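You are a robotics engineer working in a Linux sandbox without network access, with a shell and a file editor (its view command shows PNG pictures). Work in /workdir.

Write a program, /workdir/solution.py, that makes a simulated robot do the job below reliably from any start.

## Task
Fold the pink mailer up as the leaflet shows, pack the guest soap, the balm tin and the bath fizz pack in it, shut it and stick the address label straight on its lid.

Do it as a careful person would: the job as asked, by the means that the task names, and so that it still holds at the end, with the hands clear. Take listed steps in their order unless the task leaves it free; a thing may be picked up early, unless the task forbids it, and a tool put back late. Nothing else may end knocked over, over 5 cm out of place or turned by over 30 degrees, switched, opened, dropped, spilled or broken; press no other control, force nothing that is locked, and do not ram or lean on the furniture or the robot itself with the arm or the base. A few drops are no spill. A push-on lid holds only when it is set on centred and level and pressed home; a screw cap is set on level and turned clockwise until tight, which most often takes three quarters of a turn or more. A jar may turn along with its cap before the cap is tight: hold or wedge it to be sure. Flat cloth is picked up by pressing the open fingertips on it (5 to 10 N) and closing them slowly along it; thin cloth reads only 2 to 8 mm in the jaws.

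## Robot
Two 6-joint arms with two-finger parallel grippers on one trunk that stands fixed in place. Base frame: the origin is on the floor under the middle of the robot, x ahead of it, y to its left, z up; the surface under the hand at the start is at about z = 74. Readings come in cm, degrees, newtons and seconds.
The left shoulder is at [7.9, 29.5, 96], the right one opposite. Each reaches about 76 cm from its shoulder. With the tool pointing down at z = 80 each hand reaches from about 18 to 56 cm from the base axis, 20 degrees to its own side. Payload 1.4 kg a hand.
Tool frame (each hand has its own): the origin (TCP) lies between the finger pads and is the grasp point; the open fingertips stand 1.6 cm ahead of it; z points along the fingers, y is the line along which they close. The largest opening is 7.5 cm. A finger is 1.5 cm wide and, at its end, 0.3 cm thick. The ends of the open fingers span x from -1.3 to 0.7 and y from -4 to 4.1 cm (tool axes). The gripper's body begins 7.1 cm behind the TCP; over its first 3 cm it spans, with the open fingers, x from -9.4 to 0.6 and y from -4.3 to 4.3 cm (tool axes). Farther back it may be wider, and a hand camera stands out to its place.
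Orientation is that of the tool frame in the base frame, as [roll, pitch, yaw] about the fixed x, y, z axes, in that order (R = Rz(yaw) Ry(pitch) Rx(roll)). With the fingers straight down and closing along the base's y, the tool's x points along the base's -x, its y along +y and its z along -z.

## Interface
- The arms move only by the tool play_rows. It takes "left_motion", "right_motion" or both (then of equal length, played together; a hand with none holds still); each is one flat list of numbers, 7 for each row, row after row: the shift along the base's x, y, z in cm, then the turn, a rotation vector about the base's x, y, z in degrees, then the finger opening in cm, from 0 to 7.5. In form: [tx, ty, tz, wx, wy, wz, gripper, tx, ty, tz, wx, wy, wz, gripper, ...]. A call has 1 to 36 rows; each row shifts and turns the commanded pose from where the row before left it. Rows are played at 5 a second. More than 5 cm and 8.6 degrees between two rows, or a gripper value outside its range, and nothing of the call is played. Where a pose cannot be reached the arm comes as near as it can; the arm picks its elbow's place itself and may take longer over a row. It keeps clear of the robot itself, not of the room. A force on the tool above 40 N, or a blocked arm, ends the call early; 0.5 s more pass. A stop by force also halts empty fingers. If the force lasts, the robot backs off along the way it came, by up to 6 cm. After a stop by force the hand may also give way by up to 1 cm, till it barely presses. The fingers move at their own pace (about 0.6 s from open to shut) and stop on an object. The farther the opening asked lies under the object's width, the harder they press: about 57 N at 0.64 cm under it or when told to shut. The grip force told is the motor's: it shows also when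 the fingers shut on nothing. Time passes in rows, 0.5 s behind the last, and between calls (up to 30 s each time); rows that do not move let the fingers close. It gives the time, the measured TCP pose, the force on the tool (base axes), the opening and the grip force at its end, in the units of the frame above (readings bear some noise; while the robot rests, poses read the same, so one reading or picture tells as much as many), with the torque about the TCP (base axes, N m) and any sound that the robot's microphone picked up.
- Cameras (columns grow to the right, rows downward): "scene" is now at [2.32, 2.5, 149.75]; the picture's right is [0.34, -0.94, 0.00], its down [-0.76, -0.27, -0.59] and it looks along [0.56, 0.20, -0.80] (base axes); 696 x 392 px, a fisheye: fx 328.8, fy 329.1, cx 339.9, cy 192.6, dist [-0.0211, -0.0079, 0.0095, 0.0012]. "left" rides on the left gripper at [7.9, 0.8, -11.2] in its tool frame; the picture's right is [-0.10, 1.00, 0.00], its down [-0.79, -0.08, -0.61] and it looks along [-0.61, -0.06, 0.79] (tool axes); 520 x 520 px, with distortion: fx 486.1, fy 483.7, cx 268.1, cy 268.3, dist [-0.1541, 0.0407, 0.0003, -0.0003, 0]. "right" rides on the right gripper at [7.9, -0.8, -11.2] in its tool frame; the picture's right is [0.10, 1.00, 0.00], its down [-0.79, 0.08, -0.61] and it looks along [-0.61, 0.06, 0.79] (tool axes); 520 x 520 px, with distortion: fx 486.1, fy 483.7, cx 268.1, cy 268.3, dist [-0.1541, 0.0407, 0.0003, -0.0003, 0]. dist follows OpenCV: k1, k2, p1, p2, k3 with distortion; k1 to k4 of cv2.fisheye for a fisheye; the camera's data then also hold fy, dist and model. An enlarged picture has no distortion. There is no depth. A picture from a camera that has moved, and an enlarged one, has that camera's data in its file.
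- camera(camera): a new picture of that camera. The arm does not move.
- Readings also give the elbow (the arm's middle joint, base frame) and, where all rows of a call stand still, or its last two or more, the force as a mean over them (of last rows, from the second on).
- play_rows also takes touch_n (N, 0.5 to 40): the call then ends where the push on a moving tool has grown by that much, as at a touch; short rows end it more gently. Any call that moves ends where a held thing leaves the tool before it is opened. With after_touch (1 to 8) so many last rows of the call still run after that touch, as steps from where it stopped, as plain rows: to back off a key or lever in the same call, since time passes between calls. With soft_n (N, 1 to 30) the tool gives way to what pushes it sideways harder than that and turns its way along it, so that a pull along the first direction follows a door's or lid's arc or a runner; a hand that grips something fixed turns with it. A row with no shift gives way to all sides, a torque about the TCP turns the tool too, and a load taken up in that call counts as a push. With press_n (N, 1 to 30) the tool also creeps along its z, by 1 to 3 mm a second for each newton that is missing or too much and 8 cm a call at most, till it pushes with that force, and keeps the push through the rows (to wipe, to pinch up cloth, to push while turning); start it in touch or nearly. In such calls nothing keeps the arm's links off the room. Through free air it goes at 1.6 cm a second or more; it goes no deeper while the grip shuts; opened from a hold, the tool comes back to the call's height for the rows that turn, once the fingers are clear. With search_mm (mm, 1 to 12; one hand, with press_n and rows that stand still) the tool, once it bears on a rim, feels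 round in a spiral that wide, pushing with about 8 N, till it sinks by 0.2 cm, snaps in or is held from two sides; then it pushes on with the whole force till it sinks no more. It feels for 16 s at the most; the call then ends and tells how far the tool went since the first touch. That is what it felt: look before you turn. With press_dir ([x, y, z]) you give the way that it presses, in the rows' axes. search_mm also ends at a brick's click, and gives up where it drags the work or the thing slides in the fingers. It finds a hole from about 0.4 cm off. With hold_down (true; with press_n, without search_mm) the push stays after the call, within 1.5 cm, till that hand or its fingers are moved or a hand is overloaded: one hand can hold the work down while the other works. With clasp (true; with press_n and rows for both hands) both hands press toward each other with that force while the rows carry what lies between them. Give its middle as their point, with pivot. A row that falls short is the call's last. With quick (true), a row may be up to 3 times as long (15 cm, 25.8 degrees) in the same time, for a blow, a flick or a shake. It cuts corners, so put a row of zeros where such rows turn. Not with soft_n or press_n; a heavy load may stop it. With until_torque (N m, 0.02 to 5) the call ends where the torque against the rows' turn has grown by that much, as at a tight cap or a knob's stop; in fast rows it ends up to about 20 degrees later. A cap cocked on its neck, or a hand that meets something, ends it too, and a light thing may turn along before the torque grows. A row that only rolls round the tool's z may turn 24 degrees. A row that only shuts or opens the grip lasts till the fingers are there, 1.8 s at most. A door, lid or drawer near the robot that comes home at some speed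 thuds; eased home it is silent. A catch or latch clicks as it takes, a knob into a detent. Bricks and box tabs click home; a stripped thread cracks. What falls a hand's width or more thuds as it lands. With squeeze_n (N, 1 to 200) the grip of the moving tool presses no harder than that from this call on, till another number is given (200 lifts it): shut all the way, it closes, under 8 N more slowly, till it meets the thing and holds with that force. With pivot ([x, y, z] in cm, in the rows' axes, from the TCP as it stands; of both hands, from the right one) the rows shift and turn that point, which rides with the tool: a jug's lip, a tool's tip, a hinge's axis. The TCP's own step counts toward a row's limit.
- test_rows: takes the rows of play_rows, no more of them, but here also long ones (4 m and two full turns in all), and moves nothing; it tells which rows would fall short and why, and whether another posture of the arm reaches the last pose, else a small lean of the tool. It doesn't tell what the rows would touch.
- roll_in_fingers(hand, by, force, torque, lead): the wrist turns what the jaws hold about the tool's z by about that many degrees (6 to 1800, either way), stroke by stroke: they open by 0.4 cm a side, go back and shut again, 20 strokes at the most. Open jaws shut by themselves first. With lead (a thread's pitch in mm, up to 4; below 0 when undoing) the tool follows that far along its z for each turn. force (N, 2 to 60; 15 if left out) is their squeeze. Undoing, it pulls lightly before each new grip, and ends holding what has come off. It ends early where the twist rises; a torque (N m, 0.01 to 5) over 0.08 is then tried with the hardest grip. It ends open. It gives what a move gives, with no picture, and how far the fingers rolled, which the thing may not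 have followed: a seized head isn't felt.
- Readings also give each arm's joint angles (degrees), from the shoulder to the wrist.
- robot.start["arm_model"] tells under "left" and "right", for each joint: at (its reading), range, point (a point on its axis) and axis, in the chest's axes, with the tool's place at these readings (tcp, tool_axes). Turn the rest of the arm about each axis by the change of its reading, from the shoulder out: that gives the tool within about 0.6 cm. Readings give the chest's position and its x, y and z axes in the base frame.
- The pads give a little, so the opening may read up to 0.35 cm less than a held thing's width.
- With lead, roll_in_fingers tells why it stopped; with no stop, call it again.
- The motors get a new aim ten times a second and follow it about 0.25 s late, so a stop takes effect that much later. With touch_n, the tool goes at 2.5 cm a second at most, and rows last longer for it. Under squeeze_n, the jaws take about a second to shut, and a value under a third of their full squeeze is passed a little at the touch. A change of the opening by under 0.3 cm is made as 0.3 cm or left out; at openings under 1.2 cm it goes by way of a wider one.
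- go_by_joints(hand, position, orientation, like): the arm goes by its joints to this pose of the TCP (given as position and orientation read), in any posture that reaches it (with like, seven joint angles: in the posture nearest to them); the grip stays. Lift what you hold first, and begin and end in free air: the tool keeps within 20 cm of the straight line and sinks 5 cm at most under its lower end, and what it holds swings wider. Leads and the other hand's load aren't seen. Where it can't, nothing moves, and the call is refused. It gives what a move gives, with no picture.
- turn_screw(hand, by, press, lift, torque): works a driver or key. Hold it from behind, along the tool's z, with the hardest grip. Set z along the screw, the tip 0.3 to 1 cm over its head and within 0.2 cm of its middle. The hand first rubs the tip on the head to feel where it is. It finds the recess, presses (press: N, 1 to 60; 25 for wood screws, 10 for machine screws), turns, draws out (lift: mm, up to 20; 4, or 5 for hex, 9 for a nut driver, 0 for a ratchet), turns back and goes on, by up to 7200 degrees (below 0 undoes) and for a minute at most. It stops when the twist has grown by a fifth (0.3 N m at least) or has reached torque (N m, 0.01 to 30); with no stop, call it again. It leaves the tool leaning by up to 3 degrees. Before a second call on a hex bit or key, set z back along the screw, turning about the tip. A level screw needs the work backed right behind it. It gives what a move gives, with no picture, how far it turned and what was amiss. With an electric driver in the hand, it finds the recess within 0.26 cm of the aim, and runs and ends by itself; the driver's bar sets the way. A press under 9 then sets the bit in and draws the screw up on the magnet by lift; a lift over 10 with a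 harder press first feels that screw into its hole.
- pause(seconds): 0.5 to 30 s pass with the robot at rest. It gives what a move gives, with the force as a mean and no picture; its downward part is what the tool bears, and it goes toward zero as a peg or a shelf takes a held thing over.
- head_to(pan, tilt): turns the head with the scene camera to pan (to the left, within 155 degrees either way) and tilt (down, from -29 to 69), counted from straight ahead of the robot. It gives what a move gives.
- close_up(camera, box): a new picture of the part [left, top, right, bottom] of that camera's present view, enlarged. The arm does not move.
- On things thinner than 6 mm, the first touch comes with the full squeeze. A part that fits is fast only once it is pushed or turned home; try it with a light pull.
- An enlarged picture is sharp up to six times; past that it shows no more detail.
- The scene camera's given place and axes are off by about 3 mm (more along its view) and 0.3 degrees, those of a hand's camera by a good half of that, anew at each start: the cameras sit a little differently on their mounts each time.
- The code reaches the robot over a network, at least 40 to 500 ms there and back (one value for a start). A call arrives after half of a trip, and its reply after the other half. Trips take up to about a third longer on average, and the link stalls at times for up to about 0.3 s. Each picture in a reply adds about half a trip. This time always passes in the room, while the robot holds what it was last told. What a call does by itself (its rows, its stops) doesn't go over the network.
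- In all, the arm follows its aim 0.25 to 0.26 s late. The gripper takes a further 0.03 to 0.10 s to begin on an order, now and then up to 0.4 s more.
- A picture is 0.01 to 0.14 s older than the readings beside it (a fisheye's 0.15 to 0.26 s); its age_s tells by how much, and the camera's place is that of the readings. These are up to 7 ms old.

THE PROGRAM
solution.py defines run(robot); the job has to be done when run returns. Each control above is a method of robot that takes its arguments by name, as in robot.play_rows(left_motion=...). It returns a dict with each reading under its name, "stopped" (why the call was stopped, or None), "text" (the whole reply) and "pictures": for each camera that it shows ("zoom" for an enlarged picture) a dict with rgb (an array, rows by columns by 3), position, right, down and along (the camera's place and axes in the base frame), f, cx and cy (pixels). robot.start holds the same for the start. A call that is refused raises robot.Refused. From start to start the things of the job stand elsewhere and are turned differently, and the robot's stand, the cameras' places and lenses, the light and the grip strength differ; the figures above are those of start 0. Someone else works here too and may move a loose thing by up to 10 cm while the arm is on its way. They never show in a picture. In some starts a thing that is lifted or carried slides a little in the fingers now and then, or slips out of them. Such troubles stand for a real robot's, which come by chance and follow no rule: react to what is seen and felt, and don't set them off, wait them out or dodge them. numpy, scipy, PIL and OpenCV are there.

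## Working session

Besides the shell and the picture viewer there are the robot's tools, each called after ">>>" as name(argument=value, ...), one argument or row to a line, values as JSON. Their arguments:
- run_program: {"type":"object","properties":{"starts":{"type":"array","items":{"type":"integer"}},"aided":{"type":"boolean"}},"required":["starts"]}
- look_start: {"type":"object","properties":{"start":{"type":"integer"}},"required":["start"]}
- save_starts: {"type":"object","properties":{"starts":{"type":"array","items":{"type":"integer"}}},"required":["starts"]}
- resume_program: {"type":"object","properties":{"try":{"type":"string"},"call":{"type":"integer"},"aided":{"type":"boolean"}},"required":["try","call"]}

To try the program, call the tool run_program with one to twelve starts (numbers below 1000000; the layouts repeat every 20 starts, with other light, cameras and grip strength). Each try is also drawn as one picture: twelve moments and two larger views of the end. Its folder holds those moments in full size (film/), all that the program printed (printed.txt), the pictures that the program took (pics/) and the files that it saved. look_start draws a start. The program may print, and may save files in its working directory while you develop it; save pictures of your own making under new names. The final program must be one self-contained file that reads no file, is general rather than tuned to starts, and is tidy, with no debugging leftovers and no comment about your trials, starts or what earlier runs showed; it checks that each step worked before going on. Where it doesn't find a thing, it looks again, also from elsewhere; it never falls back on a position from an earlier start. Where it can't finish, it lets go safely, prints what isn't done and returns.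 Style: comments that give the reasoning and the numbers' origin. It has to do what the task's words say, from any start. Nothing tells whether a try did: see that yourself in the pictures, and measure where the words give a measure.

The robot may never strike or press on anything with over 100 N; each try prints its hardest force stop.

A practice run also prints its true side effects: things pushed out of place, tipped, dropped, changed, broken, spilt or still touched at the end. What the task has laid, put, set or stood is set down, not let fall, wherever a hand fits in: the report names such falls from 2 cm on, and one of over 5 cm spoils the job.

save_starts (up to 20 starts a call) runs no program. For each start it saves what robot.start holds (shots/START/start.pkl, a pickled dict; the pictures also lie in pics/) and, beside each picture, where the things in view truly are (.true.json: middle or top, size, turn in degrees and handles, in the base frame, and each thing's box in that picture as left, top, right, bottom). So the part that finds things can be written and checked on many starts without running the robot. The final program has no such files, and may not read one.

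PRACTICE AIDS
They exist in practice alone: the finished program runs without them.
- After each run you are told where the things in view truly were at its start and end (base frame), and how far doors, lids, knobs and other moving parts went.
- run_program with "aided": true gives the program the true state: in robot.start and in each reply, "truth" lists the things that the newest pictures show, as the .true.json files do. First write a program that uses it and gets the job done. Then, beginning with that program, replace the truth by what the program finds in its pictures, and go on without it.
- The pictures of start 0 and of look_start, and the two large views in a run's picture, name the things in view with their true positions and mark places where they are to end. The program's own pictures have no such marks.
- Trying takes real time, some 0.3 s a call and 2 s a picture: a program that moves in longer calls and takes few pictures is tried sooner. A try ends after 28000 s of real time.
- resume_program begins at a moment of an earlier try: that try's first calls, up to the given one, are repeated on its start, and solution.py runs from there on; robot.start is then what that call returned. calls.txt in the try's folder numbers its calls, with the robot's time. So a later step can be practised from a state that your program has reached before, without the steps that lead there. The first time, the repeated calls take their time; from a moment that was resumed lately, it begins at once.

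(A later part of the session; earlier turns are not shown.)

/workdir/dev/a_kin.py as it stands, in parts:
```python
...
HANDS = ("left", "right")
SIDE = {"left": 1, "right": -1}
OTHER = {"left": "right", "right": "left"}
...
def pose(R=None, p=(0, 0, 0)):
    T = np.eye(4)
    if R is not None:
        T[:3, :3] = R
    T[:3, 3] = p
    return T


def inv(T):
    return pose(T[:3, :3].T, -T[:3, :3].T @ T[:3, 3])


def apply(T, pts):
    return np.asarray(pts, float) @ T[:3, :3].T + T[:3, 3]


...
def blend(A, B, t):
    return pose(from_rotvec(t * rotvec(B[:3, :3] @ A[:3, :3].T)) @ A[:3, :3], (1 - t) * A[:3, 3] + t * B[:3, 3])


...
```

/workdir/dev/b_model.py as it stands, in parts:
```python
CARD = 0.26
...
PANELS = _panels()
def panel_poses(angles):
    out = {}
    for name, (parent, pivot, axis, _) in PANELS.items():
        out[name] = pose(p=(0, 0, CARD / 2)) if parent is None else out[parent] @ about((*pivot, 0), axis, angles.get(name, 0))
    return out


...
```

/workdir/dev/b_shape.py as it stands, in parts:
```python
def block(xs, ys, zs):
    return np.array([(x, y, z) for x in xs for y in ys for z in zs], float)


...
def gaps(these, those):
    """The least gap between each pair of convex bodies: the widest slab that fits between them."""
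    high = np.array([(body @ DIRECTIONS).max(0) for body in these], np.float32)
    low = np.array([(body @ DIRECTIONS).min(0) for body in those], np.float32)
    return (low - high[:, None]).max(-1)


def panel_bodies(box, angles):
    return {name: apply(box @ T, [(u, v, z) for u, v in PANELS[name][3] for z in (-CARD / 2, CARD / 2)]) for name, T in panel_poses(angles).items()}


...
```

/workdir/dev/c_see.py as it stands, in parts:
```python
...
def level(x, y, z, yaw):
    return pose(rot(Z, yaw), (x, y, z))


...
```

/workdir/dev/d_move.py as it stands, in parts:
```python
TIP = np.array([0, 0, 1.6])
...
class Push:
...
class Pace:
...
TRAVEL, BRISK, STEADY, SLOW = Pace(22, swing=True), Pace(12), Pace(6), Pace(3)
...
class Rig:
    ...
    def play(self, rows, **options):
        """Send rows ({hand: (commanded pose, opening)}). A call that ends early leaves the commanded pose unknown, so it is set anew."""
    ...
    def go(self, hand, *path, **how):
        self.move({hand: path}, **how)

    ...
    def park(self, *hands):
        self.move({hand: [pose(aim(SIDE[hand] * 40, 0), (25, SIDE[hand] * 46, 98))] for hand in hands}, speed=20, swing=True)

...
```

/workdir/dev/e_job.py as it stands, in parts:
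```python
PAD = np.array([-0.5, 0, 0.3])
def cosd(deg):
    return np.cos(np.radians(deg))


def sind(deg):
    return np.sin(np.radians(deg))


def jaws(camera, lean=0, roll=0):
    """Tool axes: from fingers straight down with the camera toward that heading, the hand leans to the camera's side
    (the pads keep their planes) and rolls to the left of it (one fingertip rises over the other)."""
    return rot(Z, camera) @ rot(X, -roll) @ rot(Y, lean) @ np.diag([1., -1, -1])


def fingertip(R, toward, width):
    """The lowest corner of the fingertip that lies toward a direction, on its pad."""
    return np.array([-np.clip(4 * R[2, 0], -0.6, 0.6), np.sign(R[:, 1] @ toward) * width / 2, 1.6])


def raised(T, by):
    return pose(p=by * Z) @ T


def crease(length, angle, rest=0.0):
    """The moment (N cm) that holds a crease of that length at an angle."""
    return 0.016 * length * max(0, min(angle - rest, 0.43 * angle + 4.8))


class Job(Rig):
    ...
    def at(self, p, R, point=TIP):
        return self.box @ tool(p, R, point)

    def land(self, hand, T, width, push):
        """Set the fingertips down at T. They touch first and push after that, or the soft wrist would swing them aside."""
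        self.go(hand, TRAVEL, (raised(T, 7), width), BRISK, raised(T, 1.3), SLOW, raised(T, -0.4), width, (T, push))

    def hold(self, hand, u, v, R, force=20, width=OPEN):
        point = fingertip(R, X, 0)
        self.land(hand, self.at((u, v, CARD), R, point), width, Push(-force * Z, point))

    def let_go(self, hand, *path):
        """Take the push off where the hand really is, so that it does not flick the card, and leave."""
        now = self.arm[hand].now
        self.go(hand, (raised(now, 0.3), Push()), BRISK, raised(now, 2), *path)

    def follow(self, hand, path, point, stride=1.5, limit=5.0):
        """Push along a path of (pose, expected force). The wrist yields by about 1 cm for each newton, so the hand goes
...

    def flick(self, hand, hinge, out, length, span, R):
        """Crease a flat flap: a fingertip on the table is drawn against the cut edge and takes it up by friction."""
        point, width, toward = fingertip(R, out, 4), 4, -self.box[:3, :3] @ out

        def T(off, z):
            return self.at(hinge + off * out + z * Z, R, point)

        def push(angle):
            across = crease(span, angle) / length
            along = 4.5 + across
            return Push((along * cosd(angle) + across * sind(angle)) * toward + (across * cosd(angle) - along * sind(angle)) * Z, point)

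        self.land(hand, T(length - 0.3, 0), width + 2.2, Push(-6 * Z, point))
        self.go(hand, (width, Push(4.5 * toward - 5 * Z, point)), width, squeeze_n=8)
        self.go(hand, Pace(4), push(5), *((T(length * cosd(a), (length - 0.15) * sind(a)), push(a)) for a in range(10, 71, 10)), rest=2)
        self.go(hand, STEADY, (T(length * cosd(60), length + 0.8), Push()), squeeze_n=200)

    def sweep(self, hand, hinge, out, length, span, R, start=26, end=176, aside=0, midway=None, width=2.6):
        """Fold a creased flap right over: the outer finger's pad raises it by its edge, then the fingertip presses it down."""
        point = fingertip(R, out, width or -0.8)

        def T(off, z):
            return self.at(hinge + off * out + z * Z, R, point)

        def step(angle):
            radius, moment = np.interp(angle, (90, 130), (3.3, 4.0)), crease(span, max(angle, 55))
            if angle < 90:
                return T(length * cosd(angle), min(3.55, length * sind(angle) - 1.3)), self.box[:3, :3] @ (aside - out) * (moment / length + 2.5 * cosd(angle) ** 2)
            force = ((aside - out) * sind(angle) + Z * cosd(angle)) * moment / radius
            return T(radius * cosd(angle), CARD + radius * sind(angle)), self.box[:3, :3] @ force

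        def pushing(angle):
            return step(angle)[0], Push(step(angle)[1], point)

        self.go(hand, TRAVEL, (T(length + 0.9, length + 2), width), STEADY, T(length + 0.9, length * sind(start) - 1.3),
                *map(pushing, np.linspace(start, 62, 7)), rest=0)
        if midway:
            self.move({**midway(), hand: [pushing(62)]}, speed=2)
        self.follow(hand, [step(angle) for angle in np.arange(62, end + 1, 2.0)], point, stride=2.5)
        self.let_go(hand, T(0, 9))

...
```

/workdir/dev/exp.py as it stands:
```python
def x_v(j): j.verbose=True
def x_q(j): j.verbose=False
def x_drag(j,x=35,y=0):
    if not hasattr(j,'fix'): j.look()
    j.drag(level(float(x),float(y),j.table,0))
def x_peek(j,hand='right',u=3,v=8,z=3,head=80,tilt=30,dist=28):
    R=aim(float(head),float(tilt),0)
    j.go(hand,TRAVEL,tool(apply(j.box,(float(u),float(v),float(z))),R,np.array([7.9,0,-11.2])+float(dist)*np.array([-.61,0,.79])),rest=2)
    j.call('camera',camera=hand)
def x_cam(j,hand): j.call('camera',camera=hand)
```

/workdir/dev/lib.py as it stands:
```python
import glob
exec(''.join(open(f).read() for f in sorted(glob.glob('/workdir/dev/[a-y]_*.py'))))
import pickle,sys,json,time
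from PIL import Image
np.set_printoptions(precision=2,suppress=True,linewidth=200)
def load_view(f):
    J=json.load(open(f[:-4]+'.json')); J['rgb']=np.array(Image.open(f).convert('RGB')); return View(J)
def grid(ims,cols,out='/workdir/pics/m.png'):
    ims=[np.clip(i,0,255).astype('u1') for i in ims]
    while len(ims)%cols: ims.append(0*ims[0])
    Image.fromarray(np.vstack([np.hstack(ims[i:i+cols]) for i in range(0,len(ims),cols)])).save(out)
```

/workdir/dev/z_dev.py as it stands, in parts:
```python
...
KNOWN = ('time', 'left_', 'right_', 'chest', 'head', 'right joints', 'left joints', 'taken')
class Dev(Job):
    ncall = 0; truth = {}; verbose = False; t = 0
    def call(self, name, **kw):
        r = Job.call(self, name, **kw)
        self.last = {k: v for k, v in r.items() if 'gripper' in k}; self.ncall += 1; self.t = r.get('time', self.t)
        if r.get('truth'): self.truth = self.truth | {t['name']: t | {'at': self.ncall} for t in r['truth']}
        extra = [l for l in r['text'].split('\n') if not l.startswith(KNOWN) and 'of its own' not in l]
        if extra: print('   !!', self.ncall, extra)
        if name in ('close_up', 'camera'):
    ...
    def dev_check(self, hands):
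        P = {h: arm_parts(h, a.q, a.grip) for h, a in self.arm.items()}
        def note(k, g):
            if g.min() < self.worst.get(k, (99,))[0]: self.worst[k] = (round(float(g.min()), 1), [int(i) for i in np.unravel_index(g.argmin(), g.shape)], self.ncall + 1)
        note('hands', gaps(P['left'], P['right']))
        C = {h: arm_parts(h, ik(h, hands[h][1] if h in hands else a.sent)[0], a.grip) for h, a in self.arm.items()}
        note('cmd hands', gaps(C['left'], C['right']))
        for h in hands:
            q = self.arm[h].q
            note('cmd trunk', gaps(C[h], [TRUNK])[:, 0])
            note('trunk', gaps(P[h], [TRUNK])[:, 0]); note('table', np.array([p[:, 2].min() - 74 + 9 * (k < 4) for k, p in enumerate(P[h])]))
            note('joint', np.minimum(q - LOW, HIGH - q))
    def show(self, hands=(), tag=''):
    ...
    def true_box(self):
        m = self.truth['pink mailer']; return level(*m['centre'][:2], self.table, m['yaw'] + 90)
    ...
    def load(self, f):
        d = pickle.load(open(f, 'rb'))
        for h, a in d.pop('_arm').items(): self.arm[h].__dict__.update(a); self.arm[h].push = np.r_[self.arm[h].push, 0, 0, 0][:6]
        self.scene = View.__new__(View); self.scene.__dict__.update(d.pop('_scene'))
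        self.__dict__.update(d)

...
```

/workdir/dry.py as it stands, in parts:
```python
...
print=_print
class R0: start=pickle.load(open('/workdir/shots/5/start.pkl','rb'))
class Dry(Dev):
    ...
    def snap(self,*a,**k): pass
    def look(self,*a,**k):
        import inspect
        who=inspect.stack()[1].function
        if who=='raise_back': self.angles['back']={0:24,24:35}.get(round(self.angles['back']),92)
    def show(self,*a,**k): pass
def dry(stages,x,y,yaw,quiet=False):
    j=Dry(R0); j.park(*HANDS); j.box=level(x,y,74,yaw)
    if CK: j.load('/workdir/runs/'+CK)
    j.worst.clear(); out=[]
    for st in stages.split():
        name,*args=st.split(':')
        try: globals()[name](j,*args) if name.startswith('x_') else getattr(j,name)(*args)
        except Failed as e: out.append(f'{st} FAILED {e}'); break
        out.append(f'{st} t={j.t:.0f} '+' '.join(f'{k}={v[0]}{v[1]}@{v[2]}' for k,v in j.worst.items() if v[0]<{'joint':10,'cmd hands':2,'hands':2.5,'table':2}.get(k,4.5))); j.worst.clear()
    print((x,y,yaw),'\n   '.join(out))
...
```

```bash
cd /workdir
python3 - <<'EOF'
s=open('dev/e_job.py').read()
a=s.index("    def flick(")
s=s[:a]+'''    def flick(self, hand, hinge, out, length, span, R):
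        """Crease a flat flap: a fingertip on the table is drawn against the cut edge and takes it up by friction."""
        point, width, toward = fingertip(R, out, 4), 4, -self.box[:3, :3] @ out

        def T(off, z):
            return self.at(hinge + off * out + z * Z, R, point)

        def push(angle):
            across = crease(span, angle) / length
            along = 4.5 + across
            return Push((along * cosd(angle) + across * sind(angle)) * toward + (across * cosd(angle) - along * sind(angle)) * Z, point)

        self.land(hand, T(length - 0.3, 0), width + 2.2, Push(-6 * Z, point))
        self.go(hand, (width, Push(4.5 * toward - 5 * Z, point)), width, squeeze_n=8)
        self.go(hand, Pace(4), push(5), *((T(length * cosd(a), (length - 0.15) * sind(a)), push(a)) for a in range(10, 71, 10)), rest=2)
        self.go(hand, STEADY, (T(length * cosd(60), length + 0.8), Push()), squeeze_n=200)

    def sweep(self, hand, hinge, out, length, span, R, start, end):
        """Fold a creased flap right over: the outer finger's pad raises it by its edge, then the fingertip presses it down."""
        point, width = fingertip(R, out, 2.6), 2.6

        def T(off, z):
            return self.at(hinge + off * out + z * Z, R, point)

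        def step(angle):
            radius, moment = np.interp(angle, (90, 130), (3.3, 4.0)), crease(span, max(angle, 55))
            if angle < 90:
                force = -out * (moment / length + 1.5 * cosd(angle))
                return T(length * cosd(angle), np.clip(length * sind(angle) - 1.3, 0.3, 3.55)), self.box[:3, :3] @ force
            force = (Z * cosd(angle) - out * sind(angle)) * moment / radius
            return T(radius * cosd(angle), CARD + radius * sind(angle)), self.box[:3, :3] @ force

        self.go(hand, TRAVEL, (T(length + 0.9, length + 2), width), STEADY, T(length + 0.9, max(0.3, length * sind(start) - 1.3)),
                *((step(angle)[0], Push(step(angle)[1], point)) for angle in np.linspace(start, 62, 7)), rest=0)
        self.follow(hand, [step(angle) for angle in np.arange(62, end + 1, 2.0)], point, stride=2.5)
        self.let_go(hand, T(0, 9))

    def flat_side(self, hand):
        s, other = SIDE[hand], OTHER[hand]
        R = jaws(180, 4, -8 * s)
        flap = (8.0, s * 8.48, 0), s * Y, 5.32, 4.85, R
        self.hold(other, 2.8, -7 * s, jaws(-90 * s, 36), 20, 0)
        self.flick(hand, (0, s * 14.5, 0), s * Y, 5.52, 5.4, R)
        self.flick(hand, *flap)
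        self.sweep(hand, *flap, 26, 172)
        self.angles.update({hand + " back ear": 92, hand + " top": 12, hand + " inner": 12})
        self.let_go(other, self.at((1.5, -9 * s, 9), jaws(-100 * s, 25)))
        self.park(*HANDS)
        self.look()

    def ear_pose(self, box, wall, ear=90):
        return box @ panel_poses({"back": wall, "left back ear": ear})["left back ear"]

    def stroke(self, place, stay=False):
        """The left hand takes the upright left back ear and turns the back wall up with it, as far as the hand can lean."""
        start, wall = self.box, self.angles["back"]
        lean = max(-12, wall - 48) if stay else -12
        spot = apply(self.ear_pose(np.eye(4), wall), (min(8.7, 7.4 + wall / 25), 12.4, 0))
        T = [self.at(spot, jaws(180, max(lean, least)), PAD) for least in (0, -4, -90)]
        self.go("left", TRAVEL, (raised(T[0], 4.5), 3.5), STEADY, raised(T[1], 2), T[2], rest=2)
        self.go("left", 0, 0)
        grip = inv(self.ear_pose(start, wall)) @ self.arm["left"].now

        def carried(angle, height):
            gained = 21 * (cosd(wall) - cosd(angle)) / max(1, place[0, 3] - start[0, 3])
            return raised(self.ear_pose(blend(start, place, np.clip(gained, 0, 1)), angle) @ grip, height)

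        top = min(wall + 50 - lean, 88)
        self.go("left", STEADY, *(carried(angle, 1.0) for angle in np.linspace(wall + 5, top, 6)))
        if stay:
            self.box, self.angles["back"] = place, 92
            self.go("left", STEADY, raised(self.ear_pose(place, 90) @ grip, 0.5), (self.ear_pose(place, 93) @ grip, Push(-15 * Z, PAD)))
        else:
            self.angles["back"] = rest = 0.54 * top - 9
            self.go("left", STEADY, *(carried(angle, 0.5) for angle in np.linspace(top, rest, 4)))
            self.box = self.arm["left"].goal @ inv(self.ear_pose(pose(p=0.5 * Z), rest) @ grip)
            self.go("left", 3.5, raised(self.arm["left"].goal, 3))
        self.look()

    def crease_back(self, x=38):
        for _ in range(4):
            if self.angles["back"] < 33:
                self.stroke(level(float(x), 0, self.table, 0))

    def fold_front(self):
        flap = (-5.65, -3, 0), -X, 5.4, 17.2
        self.hold("left", 1.3, 5, jaws(105, 33), 24, 0)
        self.flick("right", *flap, jaws(-90, 14, -8))
        self.sweep("right", *flap, jaws(-90, 32, -8), 26, 164)
        self.angles["front"] = 88
        self.look()

    def fold_front_ear(self, hand):
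        s = SIDE[hand]
        R, hinge = jaws(90 * s, 22), np.array([-5.65, s * 8.48, 1.8])

        def step(angle):
            spoke, across = np.array([sind(angle), s * cosd(angle), 0]), np.array([cosd(angle), -s * sind(angle), 0])
            return self.at(hinge + 3.4 * spoke - 0.7 * across, R), self.box[:3, :3] @ across * crease(4.85, angle) / 3

        self.go(hand, TRAVEL, (raised(step(-20)[0], 6), 0), STEADY, *(step(angle)[0] for angle in range(-20, 41, 20)), rest=0)
        self.follow(hand, [step(angle) for angle in np.arange(40, 186, 3.0)], TIP, stride=2.5)
        self.angles[hand + " front ear"] = 92
        self.go(hand, (step(170)[0], Push()), *(step(angle)[0] for angle in (140, 110, 70)), BRISK, raised(step(70)[0], 7))
        self.look()
'''
open('dev/e_job.py','w').write(s)
s=open('dry.py').read()
a=s.index("    def look("); b=s.index("    def show")
s=s[:a]+"    def look(self,*a,**k): pass\n"+s[b:]
s=s.replace("{'joint':10,'cmd hands':2,'hands':2.5,'table':2}","{'joint':10,'cmd hands':2,'hands':2.5,'table':2,'card':1}")
open('dry.py','w').write(s)
s=open('dev/z_dev.py').read()
s=s.replace("            note('joint',","            if hasattr(self, 'box'): note('card', gaps(P[h][2:], list(panel_bodies(self.box, self.angles).values())))\n            note('joint',")
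open('dev/z_dev.py','w').write(s)
EOF
cat >> dev/exp.py <<'EOF'
def x_set(j,**k): pass
EOF
python3 -c "
exec(open('dev/lib.py').read()); print(list(enumerate(PANELS)))"
./B "x_v flat_side:left flat_side:right crease_back fold_front fold_front_ear:right" 034_start11/ck_x_drag_31.5_0.pkl
```

```text
[(0, 'base'), (1, 'front'), (2, 'back'), (3, 'lid'), (4, 'tuck'), (5, 'left outer'), (6, 'left top'), (7, 'left inner'), (8, 'left front ear'), (9, 'left back ear'), (10, 'left wing'), (11, 'right outer'), (12, 'right top'), (13, 'right inner'), (14, 'right front ear'), (15, 'right back ear'), (16, 'right wing')]
(40.2, -1, 3) x_v t=96 
   flat_side:left t=144 
   flat_side:right t=190 cmd trunk=3.9[9]@60 trunk=4.3[9]@60
   crease_back t=218 card=-1.1[1, 9]@79
   fold_front t=251 hands=-1.9[6, 5]@96 cmd hands=-1.9[6, 5]@87 cmd trunk=4.1[6]@92 trunk=4.2[6]@92 card=0.2[0, 9]@86
   fold_front_ear:right t=261 hands=-1.2[6, 6]@102 card=-0.9[0, 1]@102
resume at call 39
```

```bash
cd /workdir && cat > opt.py <<'EOF'
"""opt.py "prep stages" "stages" [ck.pkl] n : tunes V(value,lo,hi) marks in the code for clearance"""
import sys,copy
argv=sys.argv[1:]; sys.argv=sys.argv[:1]
exec(open('/workdir/dry.py').read().split("if __name__")[0])
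from multiprocessing import Pool
NEED={'joint':(4,4),'cmd hands':(1.5,1),'hands':(1.5,1),'table':(.8,1),'card':(0,.6),'trunk':(1.5,1),'cmd trunk':(1.5,1)}
def play(j,stages):
    for st in stages.split():
        name,*args=st.split(':'); globals()[name](j,*args) if name.startswith('x_') else getattr(j,name)(*args)
j0=Dry(R0); j0.park(*HANDS); j0.box=level(31.5,0,74,0)
if len(argv)>3: j0.load('/workdir/runs/'+argv[2])
play(j0,argv[0]); VS.clear()
def score(x):
    for k,v in zip(VS,x): VS[k][0]=v
    j=copy.deepcopy(j0); j.worst.clear()
    try: play(j,argv[1])
    except Failed as e: return -50+.1*j.ncall,str(e)
    m=np.array([(v[0]-NEED[k][0])/NEED[k][1] for k,v in j.worst.items()])
    return -np.log(np.exp(-2*m).sum())/2,' '.join(f'{k}={v[0]}{v[1]}@{v[2]}' for k,v in j.worst.items())
print('start',score([])); A=np.array(list(VS.values()),float); mu,lo,hi=A.T.copy(); sd=(hi-lo)/3; rng=np.random.default_rng(0); pop=[]
with Pool(2) as p:
    for g in range(int(argv[-1])):
        xs=np.clip(mu+sd*rng.standard_normal((20,len(mu))),lo,hi); xs[0]=mu
        pop=sorted(pop+list(zip(p.map(score,xs),map(tuple,xs))),reverse=True)[:6]; E=np.array([x for _,x in pop]); mu=E.mean(0); sd=.6*sd+.4*E.std(0)
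print(pop[0][0]); print(A[:,0]); print(np.round(pop[0][1],1))
EOF
cat >> dev/z_dev.py <<'EOF'

VS = {}
def V(value, lo, hi):
    import sys; f = sys._getframe(1)
    return VS.setdefault((f.f_code.co_name, f.f_lineno, f.f_lasti), [value, lo, hi])[0]
EOF
python3 - <<'EOF'
s=open('/workdir/dev/e_job.py').read()
a=s.index('        flap = (-5.65, -3, 0), -X, 5.4, 17.2'); b=s.index('        self.angles["front"] = 88')
s=s[:a]+'''        self.hold("left", 1.5, V(4,2,5), jaws(V(105,80,130), V(36,25,40), V(0,-25,15)), 24, 0)
        self.go("right", TRAVEL, self.at((-11, -15, 9), jaws(-90, 25, -8)))
        self.flick("right", (-5.65, -3, 0), -X, 5.4, 17.2, jaws(-90, V(20,10,30), -8))
        self.sweep("right", (-5.65, V(-6,-7,-4), 0), -X, 5.4, 17.2, jaws(V(-90,-110,-70), V(35,25,40), V(-8,-25,-5)), 26, 164)
'''+s[b:]
open('/workdir/dev/e_job.py','w').write(s)
EOF
time OMP_NUM_THREADS=1 python3 opt.py "flat_side:left flat_side:right crease_back" "fold_front" 034_start11/ck_x_drag_31.5_0.pkl 6
```

```text
start (np.float64(-2.1225305959502383), 'hands=-0.1[6, 5]@90 cmd hands=-0.4[6, 5]@88 cmd trunk=4.1[6]@92 trunk=4.2[6]@92 table=4.1[9]@86 card=0.2[0, 9]@86 joint=17.0[3]@87')
(np.float64(0.6093876131620007), 'hands=2.7[6, 5]@96 cmd hands=2.9[6, 3]@90 cmd trunk=3.5[6]@92 trunk=3.7[6]@92 table=2.9[9]@86 card=0.7[2, 9]@86 joint=17.0[3]@87')
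[  4. 105.  36.   0.  20.  -6. -90.  35.  -8.]
[  3.4 130.   38.5 -12.   29.   -6.9 -95.3  34.6  -9.3]
real	0m35.434s
user	1m3.880s
sys	0m0.185s
```

```bash
cd /workdir && cat dev/t8.py | head -30; python3 - <<'EOF'
import json,glob,numpy as np
for s in range(20):
    T={}
    for f in glob.glob(f'shots/{s}/pics/*.true.json'):
        J=json.load(open(f)); J=J if isinstance(J,list) else J.get('things',J)
        for t in J: T[t['name']]=t
    print(s,*[(n[:4],*np.round(T[n]['centre'][:2]).astype(int).tolist(),int(T[n]['yaw'])) for n in('address label','guest soap','balm tin','bath fizz pack') if n in T])
EOF
```

```text
exec(open('/workdir/dev/lib.py').read())
ims=[]
for s in range(20):
    st=pickle.load(open(f'shots/{s}/start.pkl','rb')); v=View(st['pictures']['scene'])
    x,y=np.meshgrid(np.arange(85,5,-1/2.6),np.arange(60,-60,-1/2.6),indexing='ij')
    im=v.sample(v.project(np.stack([x,y,np.full_like(x,74)],-1))).copy()
    px=lambda p:np.int32(np.c_[(60-p[:,1])*2.6,(85-p[:,0])*2.6])
    T={}
    for f in glob.glob(f'shots/{s}/pics/*.true.json'):
        for t in json.load(open(f))['things']: T[t['name']]=t
    if s==0: print(T.keys(), T['gift board'], T['address label'])
    for n,t in T.items():
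        if n in('gift board','address label'):
            c=t.get('centre',t.get('middle')); a,b=np.array(t['size'][:2])/2; F=level(*c,t['yaw'])
            cv2.polylines(im,[px(apply(F,[(a,b,0),(a,-b,0),(-a,-b,0),(-a,b,0)]))],True,(0,0,255),1)
    for P in PANELS.values():
        cv2.polylines(im,[px(apply(level(37,0,74,0),np.c_[P[3],np.zeros(len(P[3]))]))],True,(0,160,0),1)
    cv2.putText(im,str(s),(4,16),0,.6,(255,0,0),2); ims.append(im)
grid(ims,5)
0 ('addr', 45, -36, -78) ('gues', 45, 43, -178) ('balm', 45, 36, -178) ('bath', 45, 28, -178)
1 ('addr', 46, -42, -53) ('gues', 55, 28, -25) ('balm', 58, 35, -25) ('bath', 62, 42, -25)
2 ('addr', 48, -34, -65) ('gues', 44, 34, -94) ('balm', 52, 33, -94) ('bath', 59, 33, -94)
3 ('addr', 40, -42, -69) ('gues', 42, 28, -25) ('balm', 45, 35, -25) ('bath', 48, 42, -25)
4 ('gues', 52, 33, 112) ('balm', 45, 30, 112) ('bath', 38, 28, 112)
5 ('gues', 48, 24, -64) ('balm', 55, 27, -64) ('bath', 62, 31, -64)
6 ('addr', 24, -27, -115) ('gues', 22, 47, -150) ('balm', 26, 41, -150) ('bath', 30, 34, -150)
7 ('addr', 36, -38, -72) ('gues', 42, 34, 140) ('balm', 37, 28, 140) ('bath', 32, 22, 140)
8 ('addr', 37, -32, -55) ('gues', 46, 48, 107) ('balm', 38, 46, 106) ('bath', 31, 44, 107)
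9 ('addr', 35, -48, -62) ('gues', 55, 22, 57) ('balm', 49, 26, 57) ('bath', 42, 31, 57)
10 ('addr', 38, -34, -54) ('gues', 58, 33, 93) ('balm', 50, 33, 93) ('bath', 43, 32, 93)
11 ('addr', 51, -43, -78) ('gues', 45, 34, -127) ('balm', 52, 30, -127) ('bath', 58, 25, -127)
12 ('addr', 32, -29, -70) ('gues', 41, 49, 137) ('balm', 36, 43, 137) ('bath', 31, 38, 137)
13 ('addr', 44, -39, -105) ('gues', 37, 28, -78) ('balm', 44, 30, -78) ('bath', 52, 31, -78)
14 ('addr', 45, -43, -93) ('gues', 59, 26, 124) ('balm', 52, 22, 124) ('bath', 46, 18, 124)
15 ('addr', 48, -28, -63) ('gues', 56, 47, 117) ('balm', 49, 44, 117) ('bath', 42, 40, 117)
16 ('gues', 35, 33, -104) ('balm', 43, 31, -104) ('bath', 50, 29, -104)
17 ('addr', 41, -44, -120) ('gues', 37, 29, -81) ('balm', 45, 31, -81) ('bath', 53, 32, -81)
18 ('addr', 42, -38, -119) ('gues', 35, 20, -41) ('balm', 40, 26, -41) ('bath', 45, 32, -41)
19 ('addr', 45, -40, -69) ('gues', 63, 36, 119) ('balm', 56, 32, 119) ('bath', 49, 28, 119)
```

```bash
cd /workdir && python3 - <<'EOF'
s=open('dev/z_dev.py').read()
s=s.replace("            note('joint',","            note('stuff', gaps(P[h], STUFF))\n            note('joint',")
s=s.replace("class Dev(Job):","STUFF=[np.array([(x,y,z) for x,y in((27,-30),(38,-25),(62,-25),(62,-55),(27,-55)) for z in(74,81.5)]), block((28,66),(23,52),(74,77.2))]\nclass Dev(Job):")
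open('dev/z_dev.py','w').write(s)
s=open('dry.py').read(); s=s.replace("'card':1}","'card':1,'stuff':2}"); open('dry.py','w').write(s)
s=open('opt.py').read(); s=s.replace("NEED={","NEED={'stuff':(0.5,1),"); open('opt.py','w').write(s)
s=open('dev/e_job.py').read()
a=s.index('        self.hold("left", 1.5, V(4'); b=s.index('        self.angles["front"] = 88')
s=s[:a]+'''        self.hold_base("left")
        self.go("right", TRAVEL, self.at((-11, -15, 9), jaws(-90, 25, -8)))
        self.flick("right", (-5.65, -3, 0), -X, 5.4, 17.2, jaws(-90, 27, -8))
        self.sweep("right", (-5.65, -6.5, 0), -X, 5.4, 17.2, jaws(-92, 35, -9), 26, 164)
'''+s[b:]
s=s.replace("    def fold_front(self):",'''    def hold_base(self, hand):
        s = SIDE[hand]
        self.hold(hand, 1.5, 3.3 * s, jaws(130 * s, 38, -12 * s), 24, 0)

    def fold_front(self):''')
s=s.replace("R, hinge = jaws(90 * s, 22), np.array([-5.65, s * 8.48, 1.8])","R, hinge = None, np.array([-5.65, s * 8.48, 1.8])\n        A, B = (pose(jaws(a * s, b, c * s)) for a, b, c in ((V(100,70,140), V(15,0,35), V(0,-15,15)), (V(90,80,105), V(28,10,38), V(-8,-12,0))))")
s=s.replace("            return self.at(hinge + 3.4 * spoke - 0.7 * across, R)","            R = blend(A, B, np.clip(angle / 150, 0, 1))[:3, :3]\n            return self.at(hinge + 3.4 * spoke - 0.7 * across, R)")
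open('dev/e_job.py','w').write(s)
EOF
sed -i "s/'card':(0,.6)/'card':(-1.5,.6)/" opt.py
OMP_NUM_THREADS=1 python3 opt.py "flat_side:left flat_side:right crease_back fold_front" fold_front_ear:right 034_start11/ck_x_drag_31.5_0.pkl 5;  python3 dry.py "x_v flat_side:left flat_side:right crease_back fold_front" 034_start11/ck_x_drag_31.5_0.pkl
```

```text
start (np.float64(-0.826874282378701), 'hands=0.7[6, 6]@103 cmd hands=4.7[6, 5]@101 cmd trunk=8.1[9]@98 trunk=8.3[6]@98 table=6.5[5]@101 card=-1.1[0, 14]@103 stuff=2.9[9, 0]@103 joint=42.6[2]@98')
(np.float64(0.5833893753792369), 'hands=3.1[6, 6]@103 cmd hands=6.0[6, 4]@98 cmd trunk=7.0[9]@98 trunk=7.4[9]@98 table=5.3[9]@103 card=-1.1[0, 14]@103 stuff=3.0[9, 0]@103 joint=41.4[2]@102')
[100.  15.   0.  90.  28.  -8.]
[119.    4.9  -7.6  90.8  37.4  -0.5]
(40.2, -1, 3) x_v t=96 
   flat_side:left t=144 stuff=-0.8[2, 1]@41
   flat_side:right t=190 cmd trunk=3.9[9]@60 trunk=4.3[9]@60 stuff=0.7[5, 0]@60
   crease_back t=218 card=-1.1[1, 9]@79
   fold_front t=249 hands=2.2[6, 5]@96 cmd trunk=3.8[6]@92 trunk=3.8[6]@92 card=0.8[2, 9]@86
```

```bash
cd /workdir && python3 - <<'EOF'
s=open('dev/e_job.py').read()
a=s.index("        R, hinge = None"); b=s.index("        def step(angle):\n            spoke")
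s=s[:a]+'''        hinge, first, last = np.array([-5.65, s * 8.48, 1.8]), pose(jaws(110 * s, 10, -5 * s)), pose(jaws(90 * s, 36))

'''+s[b:]
s=s.replace("blend(A, B, np.clip","blend(first, last, np.clip")
s+='''
    def swap(self, holder):
        self.park(holder)
        self.let_go(OTHER[holder], raised(self.arm[OTHER[holder]].now, 9))
        self.park(OTHER[holder])
        self.look()
        self.hold_base(holder)
'''
open('dev/e_job.py','w').write(s)
EOF
./B "x_q flat_side:left flat_side:right crease_back x_v fold_front fold_front_ear:right swap:right fold_front_ear:left" 034_start11/ck_x_drag_31.5_0.pkl | tail -4
```

```text
   fold_front_ear:right t=260 card=-1.2[0, 14]@103
   swap:right t=278 cmd trunk=4.2[9]@107 card=0.4[0, 9]@105
   fold_front_ear:left t=294 card=-1.1[1, 8]@115
resume at call 39
```

>>> resume_program(
  try="034_start11",
  call=39,
  aided=true,
)

```text
start 11: the program ran to its end; ended at 287 s after 78 calls; force stops 0; side effects: gift box is still touched; picture: runs/052_start11/film.png
truly, at the start (base frame, cm): pink mailer middle [33.3, 1.5, 74.1], turned -95.0 degrees; guest soap middle [45.3, 34.4, 75.9], turned -127.0 degrees; pink mailer inside top [33.7, 1.5, 74.3], turned -95.0 degrees; balm tin middle [51.6, 29.7, 75.8], turned -127.0 degrees; bath fizz pack middle [57.8, 25.0, 76.0], turned -127.0 degrees; address label middle [50.7, -42.9, 81.5], turned -78.0 degrees; pink mailer right outer wall middle [32.3, -9.9, 74.1], turned to -0.0 degrees (shut 90.0, open 0.0); pink mailer right wall top middle [32.1, -12.9, 74.1], turned to 0.0 degrees (shut 90.0, open 0.0); pink mailer right inner wall middle [31.8, -15.8, 74.1], turned to 0.0 degrees (shut 90.0, open 0.0); pink mailer right front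 ear middle [24.2, -8.7, 74.1], turned to -0.0 degrees (shut 90.0, open 0.0); pink mailer right back ear middle [40.5, -10.1, 74.1], turned to 0.0 degrees (shut 90.0, open 0.0); pink mailer front wall middle [25.1, 2.3, 74.1], turned to -0.0 degrees (shut 90.0, open 0.0); pink mailer back wall middle [41.6, 0.8, 74.1], turned to -0.0 degrees (shut 90.0, open 0.0); pink mailer right lid wing middle [49.0, -9.5, 74.1], turned to 0.0 degrees (shut 90.0, open 0.0); pink mailer lid middle [49.7, 0.1, 74.1], turned to -0.0 degrees (shut 90.0, open 0.0); pink mailer left outer wall middle [34.3, 13.0, 74.1], turned to -0.0 degrees (shut 90.0, open 0.0)
truly, at the end (base frame, cm): pink mailer middle [37.7, -0.6, 74.1], turned -89.0 degrees; guest soap middle [45.3, 34.4, 75.9], turned -127.0 degrees; pink mailer inside top [38.1, -0.6, 74.3], turned -89.0 degrees; balm tin middle [51.6, 29.7, 75.8], turned -127.0 degrees; pink mailer right back ear middle [44.2, -8.9, 77.6], turned to 91.4 degrees (shut 90.0, open 0.0); pink mailer right outer wall middle [38.0, -12.1, 74.2], turned to 0.4 degrees (shut 90.0, open 0.0); pink mailer back wall middle [45.6, -0.4, 75.7], turned to 35.3 degrees (shut 90.0, open 0.0); pink mailer front wall middle [29.5, -0.8, 74.2], turned to 0.7 degrees (shut 90.0, open 0.0); pink mailer right wall top middle [38.0, -15.1, 74.2], turned to 0.3 degrees (shut 90.0, open 0.0); pink mailer left outer wall middle [37.5, 10.9, 74.2], turned to 0.2 degrees (shut 90.0, open 0.0); pink mailer left wall top middle [37.5, 13.9, 74.2], turned to 0.0 degrees (shut 90.0, open 0.0); pink mailer left back ear middle [43.9, 8.2, 77.6], turned to 86.5 degrees (shut 90.0, open 0.0); pink mailer left front ear middle [29.4, 10.2, 74.2], turned to 1.2 degrees (shut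 90.0, open 0.0); pink mailer right front ear middle [29.8, -11.7, 74.2], turned to 0.7 degrees (shut 90.0, open 0.0); pink mailer left inner wall middle [37.4, 16.8, 74.2], turned to -0.1 degrees (shut 90.0, open 0.0); pink mailer right inner wall middle [38.1, -18.0, 74.2], turned to 0.1 degrees (shut 90.0, open 0.0)
truly, parts that move: pink mailer right outer wall turns from 90 (shut) to 0 (open) degrees: -0 at the start, -0 to 0.7 on the way, 0.4 at the end; pink mailer right wall top turns from 90 (shut) to 0 (open) degrees: 0 at the start, -0.3 to 0.3 on the way, 0.3 at the end; pink mailer right inner wall turns from 90 (shut) to 0 (open) degrees: 0 at the start, -0.2 to 0.1 on the way, 0.1 at the end; pink mailer right front ear turns from 90 (shut) to 0 (open) degrees: -0 at the start, -0 to 0.7 on the way, 0.7 at the end; pink mailer right back ear turns from 90 (shut) to 0 (open) degrees: 0 at the start, 0 to 172 on the way, 91.4 at the end; pink mailer front wall turns from 90 (shut) to 0 (open) degrees: -0 at the start, -0 to 1.4 on the way, 0.7 at the end; pink mailer back wall turns from 90 (shut) to 0 (open) degrees: -0 at the start, -0 to 83.2 on the way, 35.3 at the end; pink mailer right lid wing turns from 90 (shut) to 0 (open) degrees: 0 at the start, 0 to 0 on the way, 0 at the end
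```

```bash
cd /workdir && ./L 6 3 400 70
```

```text
runs/052_start11
== x_q done: call 39 t 96.4
57 snap look 081 box[ 0.6 -0.2 0.2] -1/0 LBe~89
== flat_side_left done: call 57 t 142.2
75 snap look 103 box[ 0.6 -0.2 0.2] 1/0 LBe~89 RBe~92
== flat_side_right done: call 75 t 186.5
81 snap look 110 box[ 0.4 -0.8 0.2] -0/0 B=24 LBe=87 RBe=92
87 snap look 117 box[ 0.8 -1. 0.1] 1/0 B=36 LBe=86 RBe=91
== crease_back done: call 87 t 215.8
== x_v done: call 87 t 215.8
88 l[ 0.6 3.7 -0.3] e[-0.9 0.4 -0.6] f[ 0.9 -0.3 -23.1] w0.0/41 box[ 0.4 -0.4 0.1] 0/0 B=36 LBe=86 RBe=91
89 r[-11.2 -14.9 8.8] e[-0.2 0.1 -0.2] f[-0.1 -1. 3.1] w2.6/0 box[ 0.4 -0.4 0.1] 0/0 B=36 LBe=86 RBe=91
90 r[-11.3 -3.5 0.3] e[-0.5 -0.5 0.3] f[ 1.6 2.3 -10.5] w6.2/0 box[ 0.4 -0.4 0.1] 0/0 B=36 LBe=86 RBe=91
91 r[-10.3 -3.7 0.3] e[ 0.4 -0.7 0.3] f[ 4.7 2.9 -9.6] w4.8/1 box[ 0.5 -0.4 0.1] 0/0 B=36 LBe=86 RBe=91
92 r[-5.8 -3.5 4.5] e[ 1.7 -0.5 -0.4] f[-0.2 -0.9 1.7] w3.9/0 box[ 0.6 -0.4 0.1] 1/0 B=36 LBe=86 RBe=91
93 r[-5.9 -2.7 6.9] e[ 0.5 -0.2 0.1] f[-0.9 0.2 0.8] w3.9/0 box[ 0.6 -0.4 0.1] 1/0 B=36 LBe=86 RBe=91
94 r[-6.2 -5.8 4.4] e[1.9 0.7 1. ] f[-0.7 -1.4 1.9] w2.6/0 box[ 0.6 -0.4 0.1] 1/0 B=36 LBe=86 RBe=91
95 r[-2.9 -5.8 4.6] e[2.8 0.7 1.1] f[-1.6 -2.7 5.2] w2.6/0 box[ 0.6 -0.4 0.1] 1/0 B=36 LBe=86 RBe=91
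96 r[-2. -6.8 0.8] e[-0.2 -0.3 -0.7] f[-1.6 -1.5 1.8] w2.6/0 box[ 0.6 -0.4 0.1] 1/0 B=36 LBe=86 RBe=91
97 r[-2.1 -6.8 0.8] e[-0.3 -0.3 -0.5] f[-0.3 -0.8 1. ] w2.6/0 box[ 0.6 -0.4 0.1] 1/0 B=36 LBe=86 RBe=91
98 r[-4.2 -6. 10. ] e[0.2 0.1 0.4] f[ 0.2 0.5 -1.1] w2.6/0 box[ 0.6 -0.4 0.1] 1/0 B=36 LBe=86 RBe=91
99 snap look 131 box[ 0.6 -0.4 0.1] 1/0 B=36 LBe=86 RBe=91
== fold_front done: call 99 t 244.7
100 r[ -4.2 -11.6 1.8] e[-0.2 -0. -0. ] f[ 0.2 -0.3 1.7] w0.0/42 box[ 0.4 -0.4 0.1] 0/0 B=36 LBe=86 RBe=91
101 r[-2.3 -9.3 2. ] e[0. 0.3 0.2] f[ 0. -0.1 2. ] w0.0/42 box[ 0.4 -0.4 0.1] 0/0 B=36 LBe=86 RBe=91
102 r[-3.8 -6.9 1.6] e[-1.2 -0. -0.2] f[ 0.2 -0.2 2.3] w0.0/42 box[ 0.4 -0.4 0.1] 0/0 B=36 LBe=86 RBe=91
103 r[-7.1 -5.8 1.3] e[-1.9 -0.7 -0.5] f[0.3 0. 0.9] w0.0/42 box[ 0.4 -0.4 0.1] 0/0 B=36 LBe=86 RBe~91
104 r[ -2.6 -10.1 9.1] e[0.1 0.2 0.3] f[ 0. -0.3 -0.5] w0.0/43 box[ 0.4 -0.4 0.1] 0/0 B=36 LBe=86 RBe=91
105 snap look 138 box[ 0.4 -0.4 0.1] 0/0 B=36 LBe=86 RBe=91
== fold_front_ear_right done: call 105 t 254.4
106 r[-12.8 -45.1 22.4] e[0.1 0.1 0. ] f[-0.2 -0.3 -1.1] w0.0/42 box[ 0.4 -0.4 0.1] 0/0 B=36 LBe=86 RBe=91
107 l[1.2 3.5 9.5] e[ 0.3 -0. 0.5] f[ 0.2 -0.9 -1.5] w0.0/41 box[ 0.4 -0.4 0.1] 0/0 B=36 LBe=86 RBe=91
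108 l[-11. 47. 22.5] e[0.2 0.2 0.1] f[-0.1 -0.1 -1.8] w0.0/41 box[ 0.4 -0.4 0.1] 0/0 B~36 LBe~86 RBe~91
109 snap look 142 box[ 0.4 -0.4 0.1] 0/0 B~36 LBe~86 RBe~91
110 r[ 0.8 -3.5 -0.2] e[-0.7 -0.2 -0.5] f[ -0.3 -1. -21.9] w0.0/42 box[0.7 0. 0.1] 0/0 B=35 LBe=86 RBe=91
== swap_right done: call 110 t 272.5
111 l[-4.3 11.6 1.8] e[-0.3 0.1 -0. ] f[ 0.3 -0.1 0.2] w0.0/41 box[0.7 0. 0.1] 0/0 B=35 LBe=86 RBe=91
112 l[-2.3 9.4 2. ] e[ 0. -0.2 0.2] f[ 0.3 -0.8 -0.7] w0.0/41 box[0.7 0. 0.1] 0/0 B=35 LBe=86 RBe=91
113 l[-3.4 7.1 1.7] e[-0.9 0.1 -0.1] f[ 0.1 -0.8 -0.2] w0.0/42 box[0.7 0. 0.1] 0/0 B=35 LBe=86 RBe=91
114 l[-6.4 5.8 1.3] e[-1.7 0.7 -0.5] f[ 0.6 -2. -2.5] w0.0/41 box[0.7 0. 0.1] 0/0 B=35 LBe~86 RBe=91
115 l[-6.2 5.6 1.5] e[-1.1 0.5 -0.3] f[ 0.8 -2.1 -3.8] w0.0/42 box[0.7 0. 0.1] 0/0 B=35 LBe=86 RBe=91
116 l[-2.5 10.2 9. ] e[ 0.2 -0.1 0.2] f[-0. -0. -0.8] w0.0/41 box[0.7 0. 0.1] 0/0 B=35 LBe=86 RBe=91
117 snap look 151 box[0.7 0. 0.1] 0/0 B=35 LBe=86 RBe=91
== fold_front_ear_left done: call 117 t 286.8
```

View /workdir/pics/m.png

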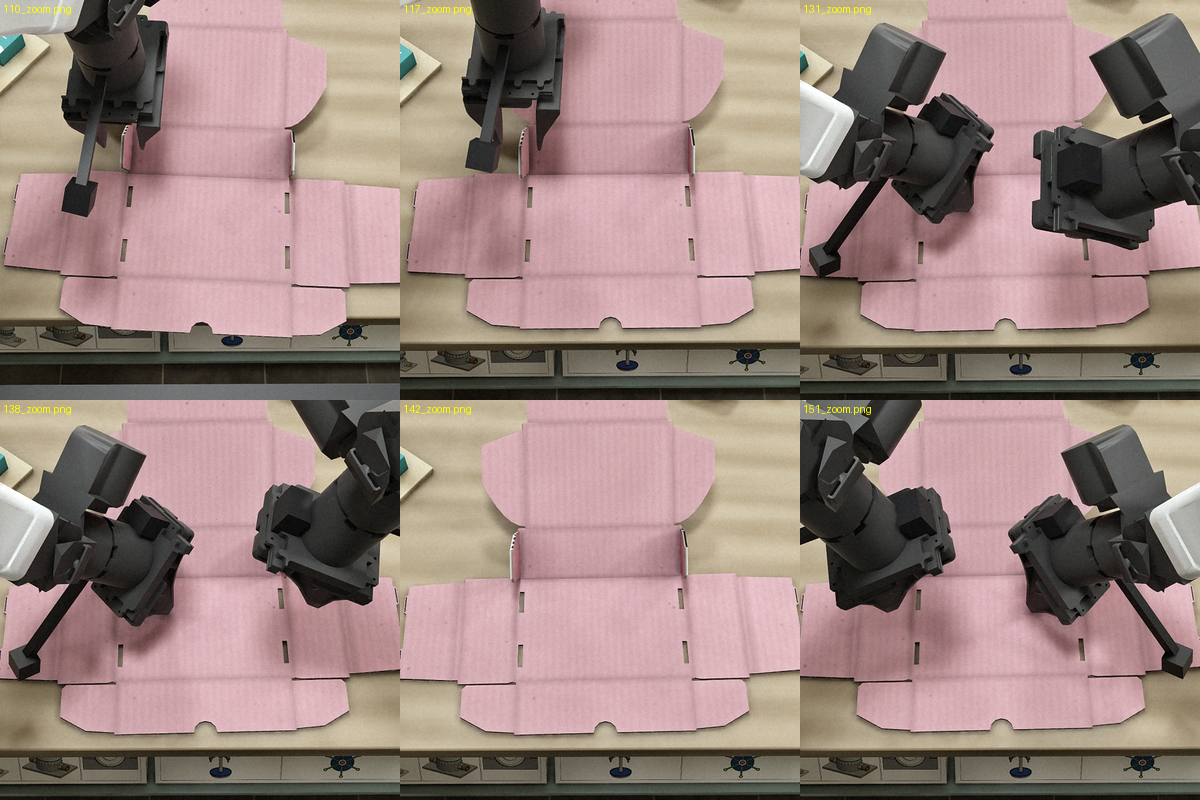

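```bash
cd /workdir && cat >> dev/exp.py <<'EOF'
def x_grid(self):
    hand='right'; s=-1; out=s*Y; hinge=np.array((0,s*14.5,0)); length=5.52
    self.hold('left', 0, 5, jaws(90, 36), 28, 0); a=self.arm[hand]
    for lean in (0,15):
      for roll in (6,15,25,35):
        for F in (3,6,9):
            R=jaws(180,lean,-roll*s); width=4.5
            point, toward = fingertip(R, out, width), -self.box[:3, :3] @ out
            T=lambda off,z:self.at(hinge + off * out + z * Z, R, point)
            lift=1.0*sind(roll)
            self.go(hand,TRAVEL,(T(length-.2,1.6+lift),width+2,Push()),SLOW,T(length-.2,lift-.3),width+2,Push(-5*Z,point),(T(length-.2,0),width, Push(F * toward - 5 * Z, point)), width,width)
            p=apply(inv(self.box)@a.now,fingertip(R,out,a.width)); f=self.box[:3,:3].T@a.load()
            self.go(hand,Pace(3),Push(F*toward,point),(T(length-.3,1.1),Push(F*toward-.1*F*Z,point)),rest=2)
            print(lean,roll,F,p.round(2),f.round(1),apply(inv(self.box)@a.now,point).round(1),[round(self.truth['pink mailer right '+n]['now']) for n in('outer wall','wall top','inner wall')],self.truth['pink mailer right inner wall']['at']==self.ncall)
            self.go(hand,STEADY,(T(length+.9,1.3),Push()),rest=0)
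            self.box = pose(p=self.fix) @ self.true_box()
            if self.truth['pink mailer right inner wall']['now']>1.5: print('set'); return
EOF
./B "x_grid" 052_start11/ck_flat_side_right.pkl 2>&1 | tail -2
```

```text
(40.2, -1, 3) x_grid t=337 cmd trunk=0.8[9]@146 trunk=1.6[9]@142 stuff=-2.8[5, 0]@110
resume at call 75
```

>>> resume_program(
  try="052_start11",
  call=75,
  aided=true,
)

```text
start 11: the program ran to its end; ended at 301 s after 59 calls; force stops 1, the hardest at 40 N; side effects: gift box is still touched; gift box right inner is still touched; picture: runs/053_start11/film.png
truly, at the start (base frame, cm): pink mailer middle [33.3, 1.5, 74.1], turned -95.0 degrees; guest soap middle [45.3, 34.4, 75.9], turned -127.0 degrees; pink mailer inside top [33.7, 1.5, 74.3], turned -95.0 degrees; balm tin middle [51.6, 29.7, 75.8], turned -127.0 degrees; bath fizz pack middle [57.8, 25.0, 76.0], turned -127.0 degrees; address label middle [50.7, -42.9, 81.5], turned -78.0 degrees; pink mailer right outer wall middle [32.3, -9.9, 74.1], turned to -0.0 degrees (shut 90.0, open 0.0); pink mailer right wall top middle [32.1, -12.9, 74.1], turned to 0.0 degrees (shut 90.0, open 0.0); pink mailer right inner wall middle [31.8, -15.8, 74.1], turned to 0.0 degrees (shut 90.0, open 0.0); pink mailer right front ear middle [24.2, -8.7, 74.1], turned to -0.0 degrees (shut 90.0, open 0.0); pink mailer right back ear middle [40.5, -10.1, 74.1], turned to 0.0 degrees (shut 90.0, open 0.0); pink mailer front wall middle [25.1, 2.3, 74.1], turned to -0.0 degrees (shut 90.0, open 0.0); pink mailer back wall middle [41.6, 0.8, 74.1], turned to -0.0 degrees (shut 90.0, open 0.0); pink mailer right lid wing middle [49.0, -9.5, 74.1], turned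 to 0.0 degrees (shut 90.0, open 0.0); pink mailer lid middle [49.7, 0.1, 74.1], turned to -0.0 degrees (shut 90.0, open 0.0); pink mailer left outer wall middle [34.3, 13.0, 74.1], turned to -0.0 degrees (shut 90.0, open 0.0)
truly, at the end (base frame, cm): pink mailer middle [32.8, 0.8, 74.1], turned -94.0 degrees; guest soap middle [45.3, 34.4, 75.9], turned -127.0 degrees; pink mailer inside top [33.2, 0.8, 74.3], turned -94.0 degrees; bath fizz pack middle [57.8, 25.0, 76.0], turned -127.0 degrees; address label middle [50.7, -42.9, 81.5], turned -78.0 degrees; pink mailer right inner wall middle [31.6, -16.6, 74.3], turned to 1.0 degrees (shut 90.0, open 0.0); pink mailer right wall top middle [31.8, -13.6, 74.2], turned to 0.9 degrees (shut 90.0, open 0.0); pink mailer left outer wall middle [33.5, 12.3, 74.2], turned to 0.4 degrees (shut 90.0, open 0.0); pink mailer right outer wall middle [32.0, -10.7, 74.2], turned to 0.1 degrees (shut 90.0, open 0.0); pink mailer left back ear middle [41.5, 8.8, 76.6], turned to 88.8 degrees (shut 90.0, open 0.0); pink mailer left wall top middle [33.7, 15.3, 74.2], turned to -0.3 degrees (shut 90.0, open 0.0); pink mailer left front ear middle [25.3, 12.3, 74.2], turned to 0.0 degrees (shut 90.0, open 0.0); pink mailer front wall middle [24.5, 1.4, 74.2], turned to 0.0 degrees (shut 90.0, open 0.0); pink mailer back wall middle [41.1, 0.3, 74.1], turned to -0.0 degrees (shut 90.0, open 0.0); pink mailer right front ear middle [23.9, -9.6, 74.2], turned to 0.0 degrees (shut 90.0, open 0.0); pink mailer left inner wall middle [33.9, 18.2, 74.2], turned to -0.1 degrees (shut 90.0, open 0.0)
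truly, parts that move: pink mailer right outer wall turns from 90 (shut) to 0 (open) degrees: -0 at the start, -0 to 9.5 on the way, 0.1 at the end; pink mailer right wall top turns from 90 (shut) to 0 (open) degrees: 0 at the start, -0.3 to 8.1 on the way, 0.9 at the end; pink mailer right inner wall turns from 90 (shut) to 0 (open) degrees: 0 at the start, -0.2 to 7.3 on the way, 1 at the end; pink mailer right front ear turns from 90 (shut) to 0 (open) degrees: -0 at the start, -0 to -0 on the way, 0 at the end; pink mailer right back ear turns from 90 (shut) to 0 (open) degrees: 0 at the start, 0 to 172 on the way, 91.8 at the end; pink mailer front wall turns from 90 (shut) to 0 (open) degrees: -0 at the start, -0 to -0 on the way, 0 at the end; pink mailer back wall turns from 90 (shut) to 0 (open) degrees: -0 at the start, -0 to -0 on the way, -0 at the end; pink mailer right lid wing turns from 90 (shut) to 0 (open) degrees: 0 at the start, 0 to 0 on the way, 0 at the end
```

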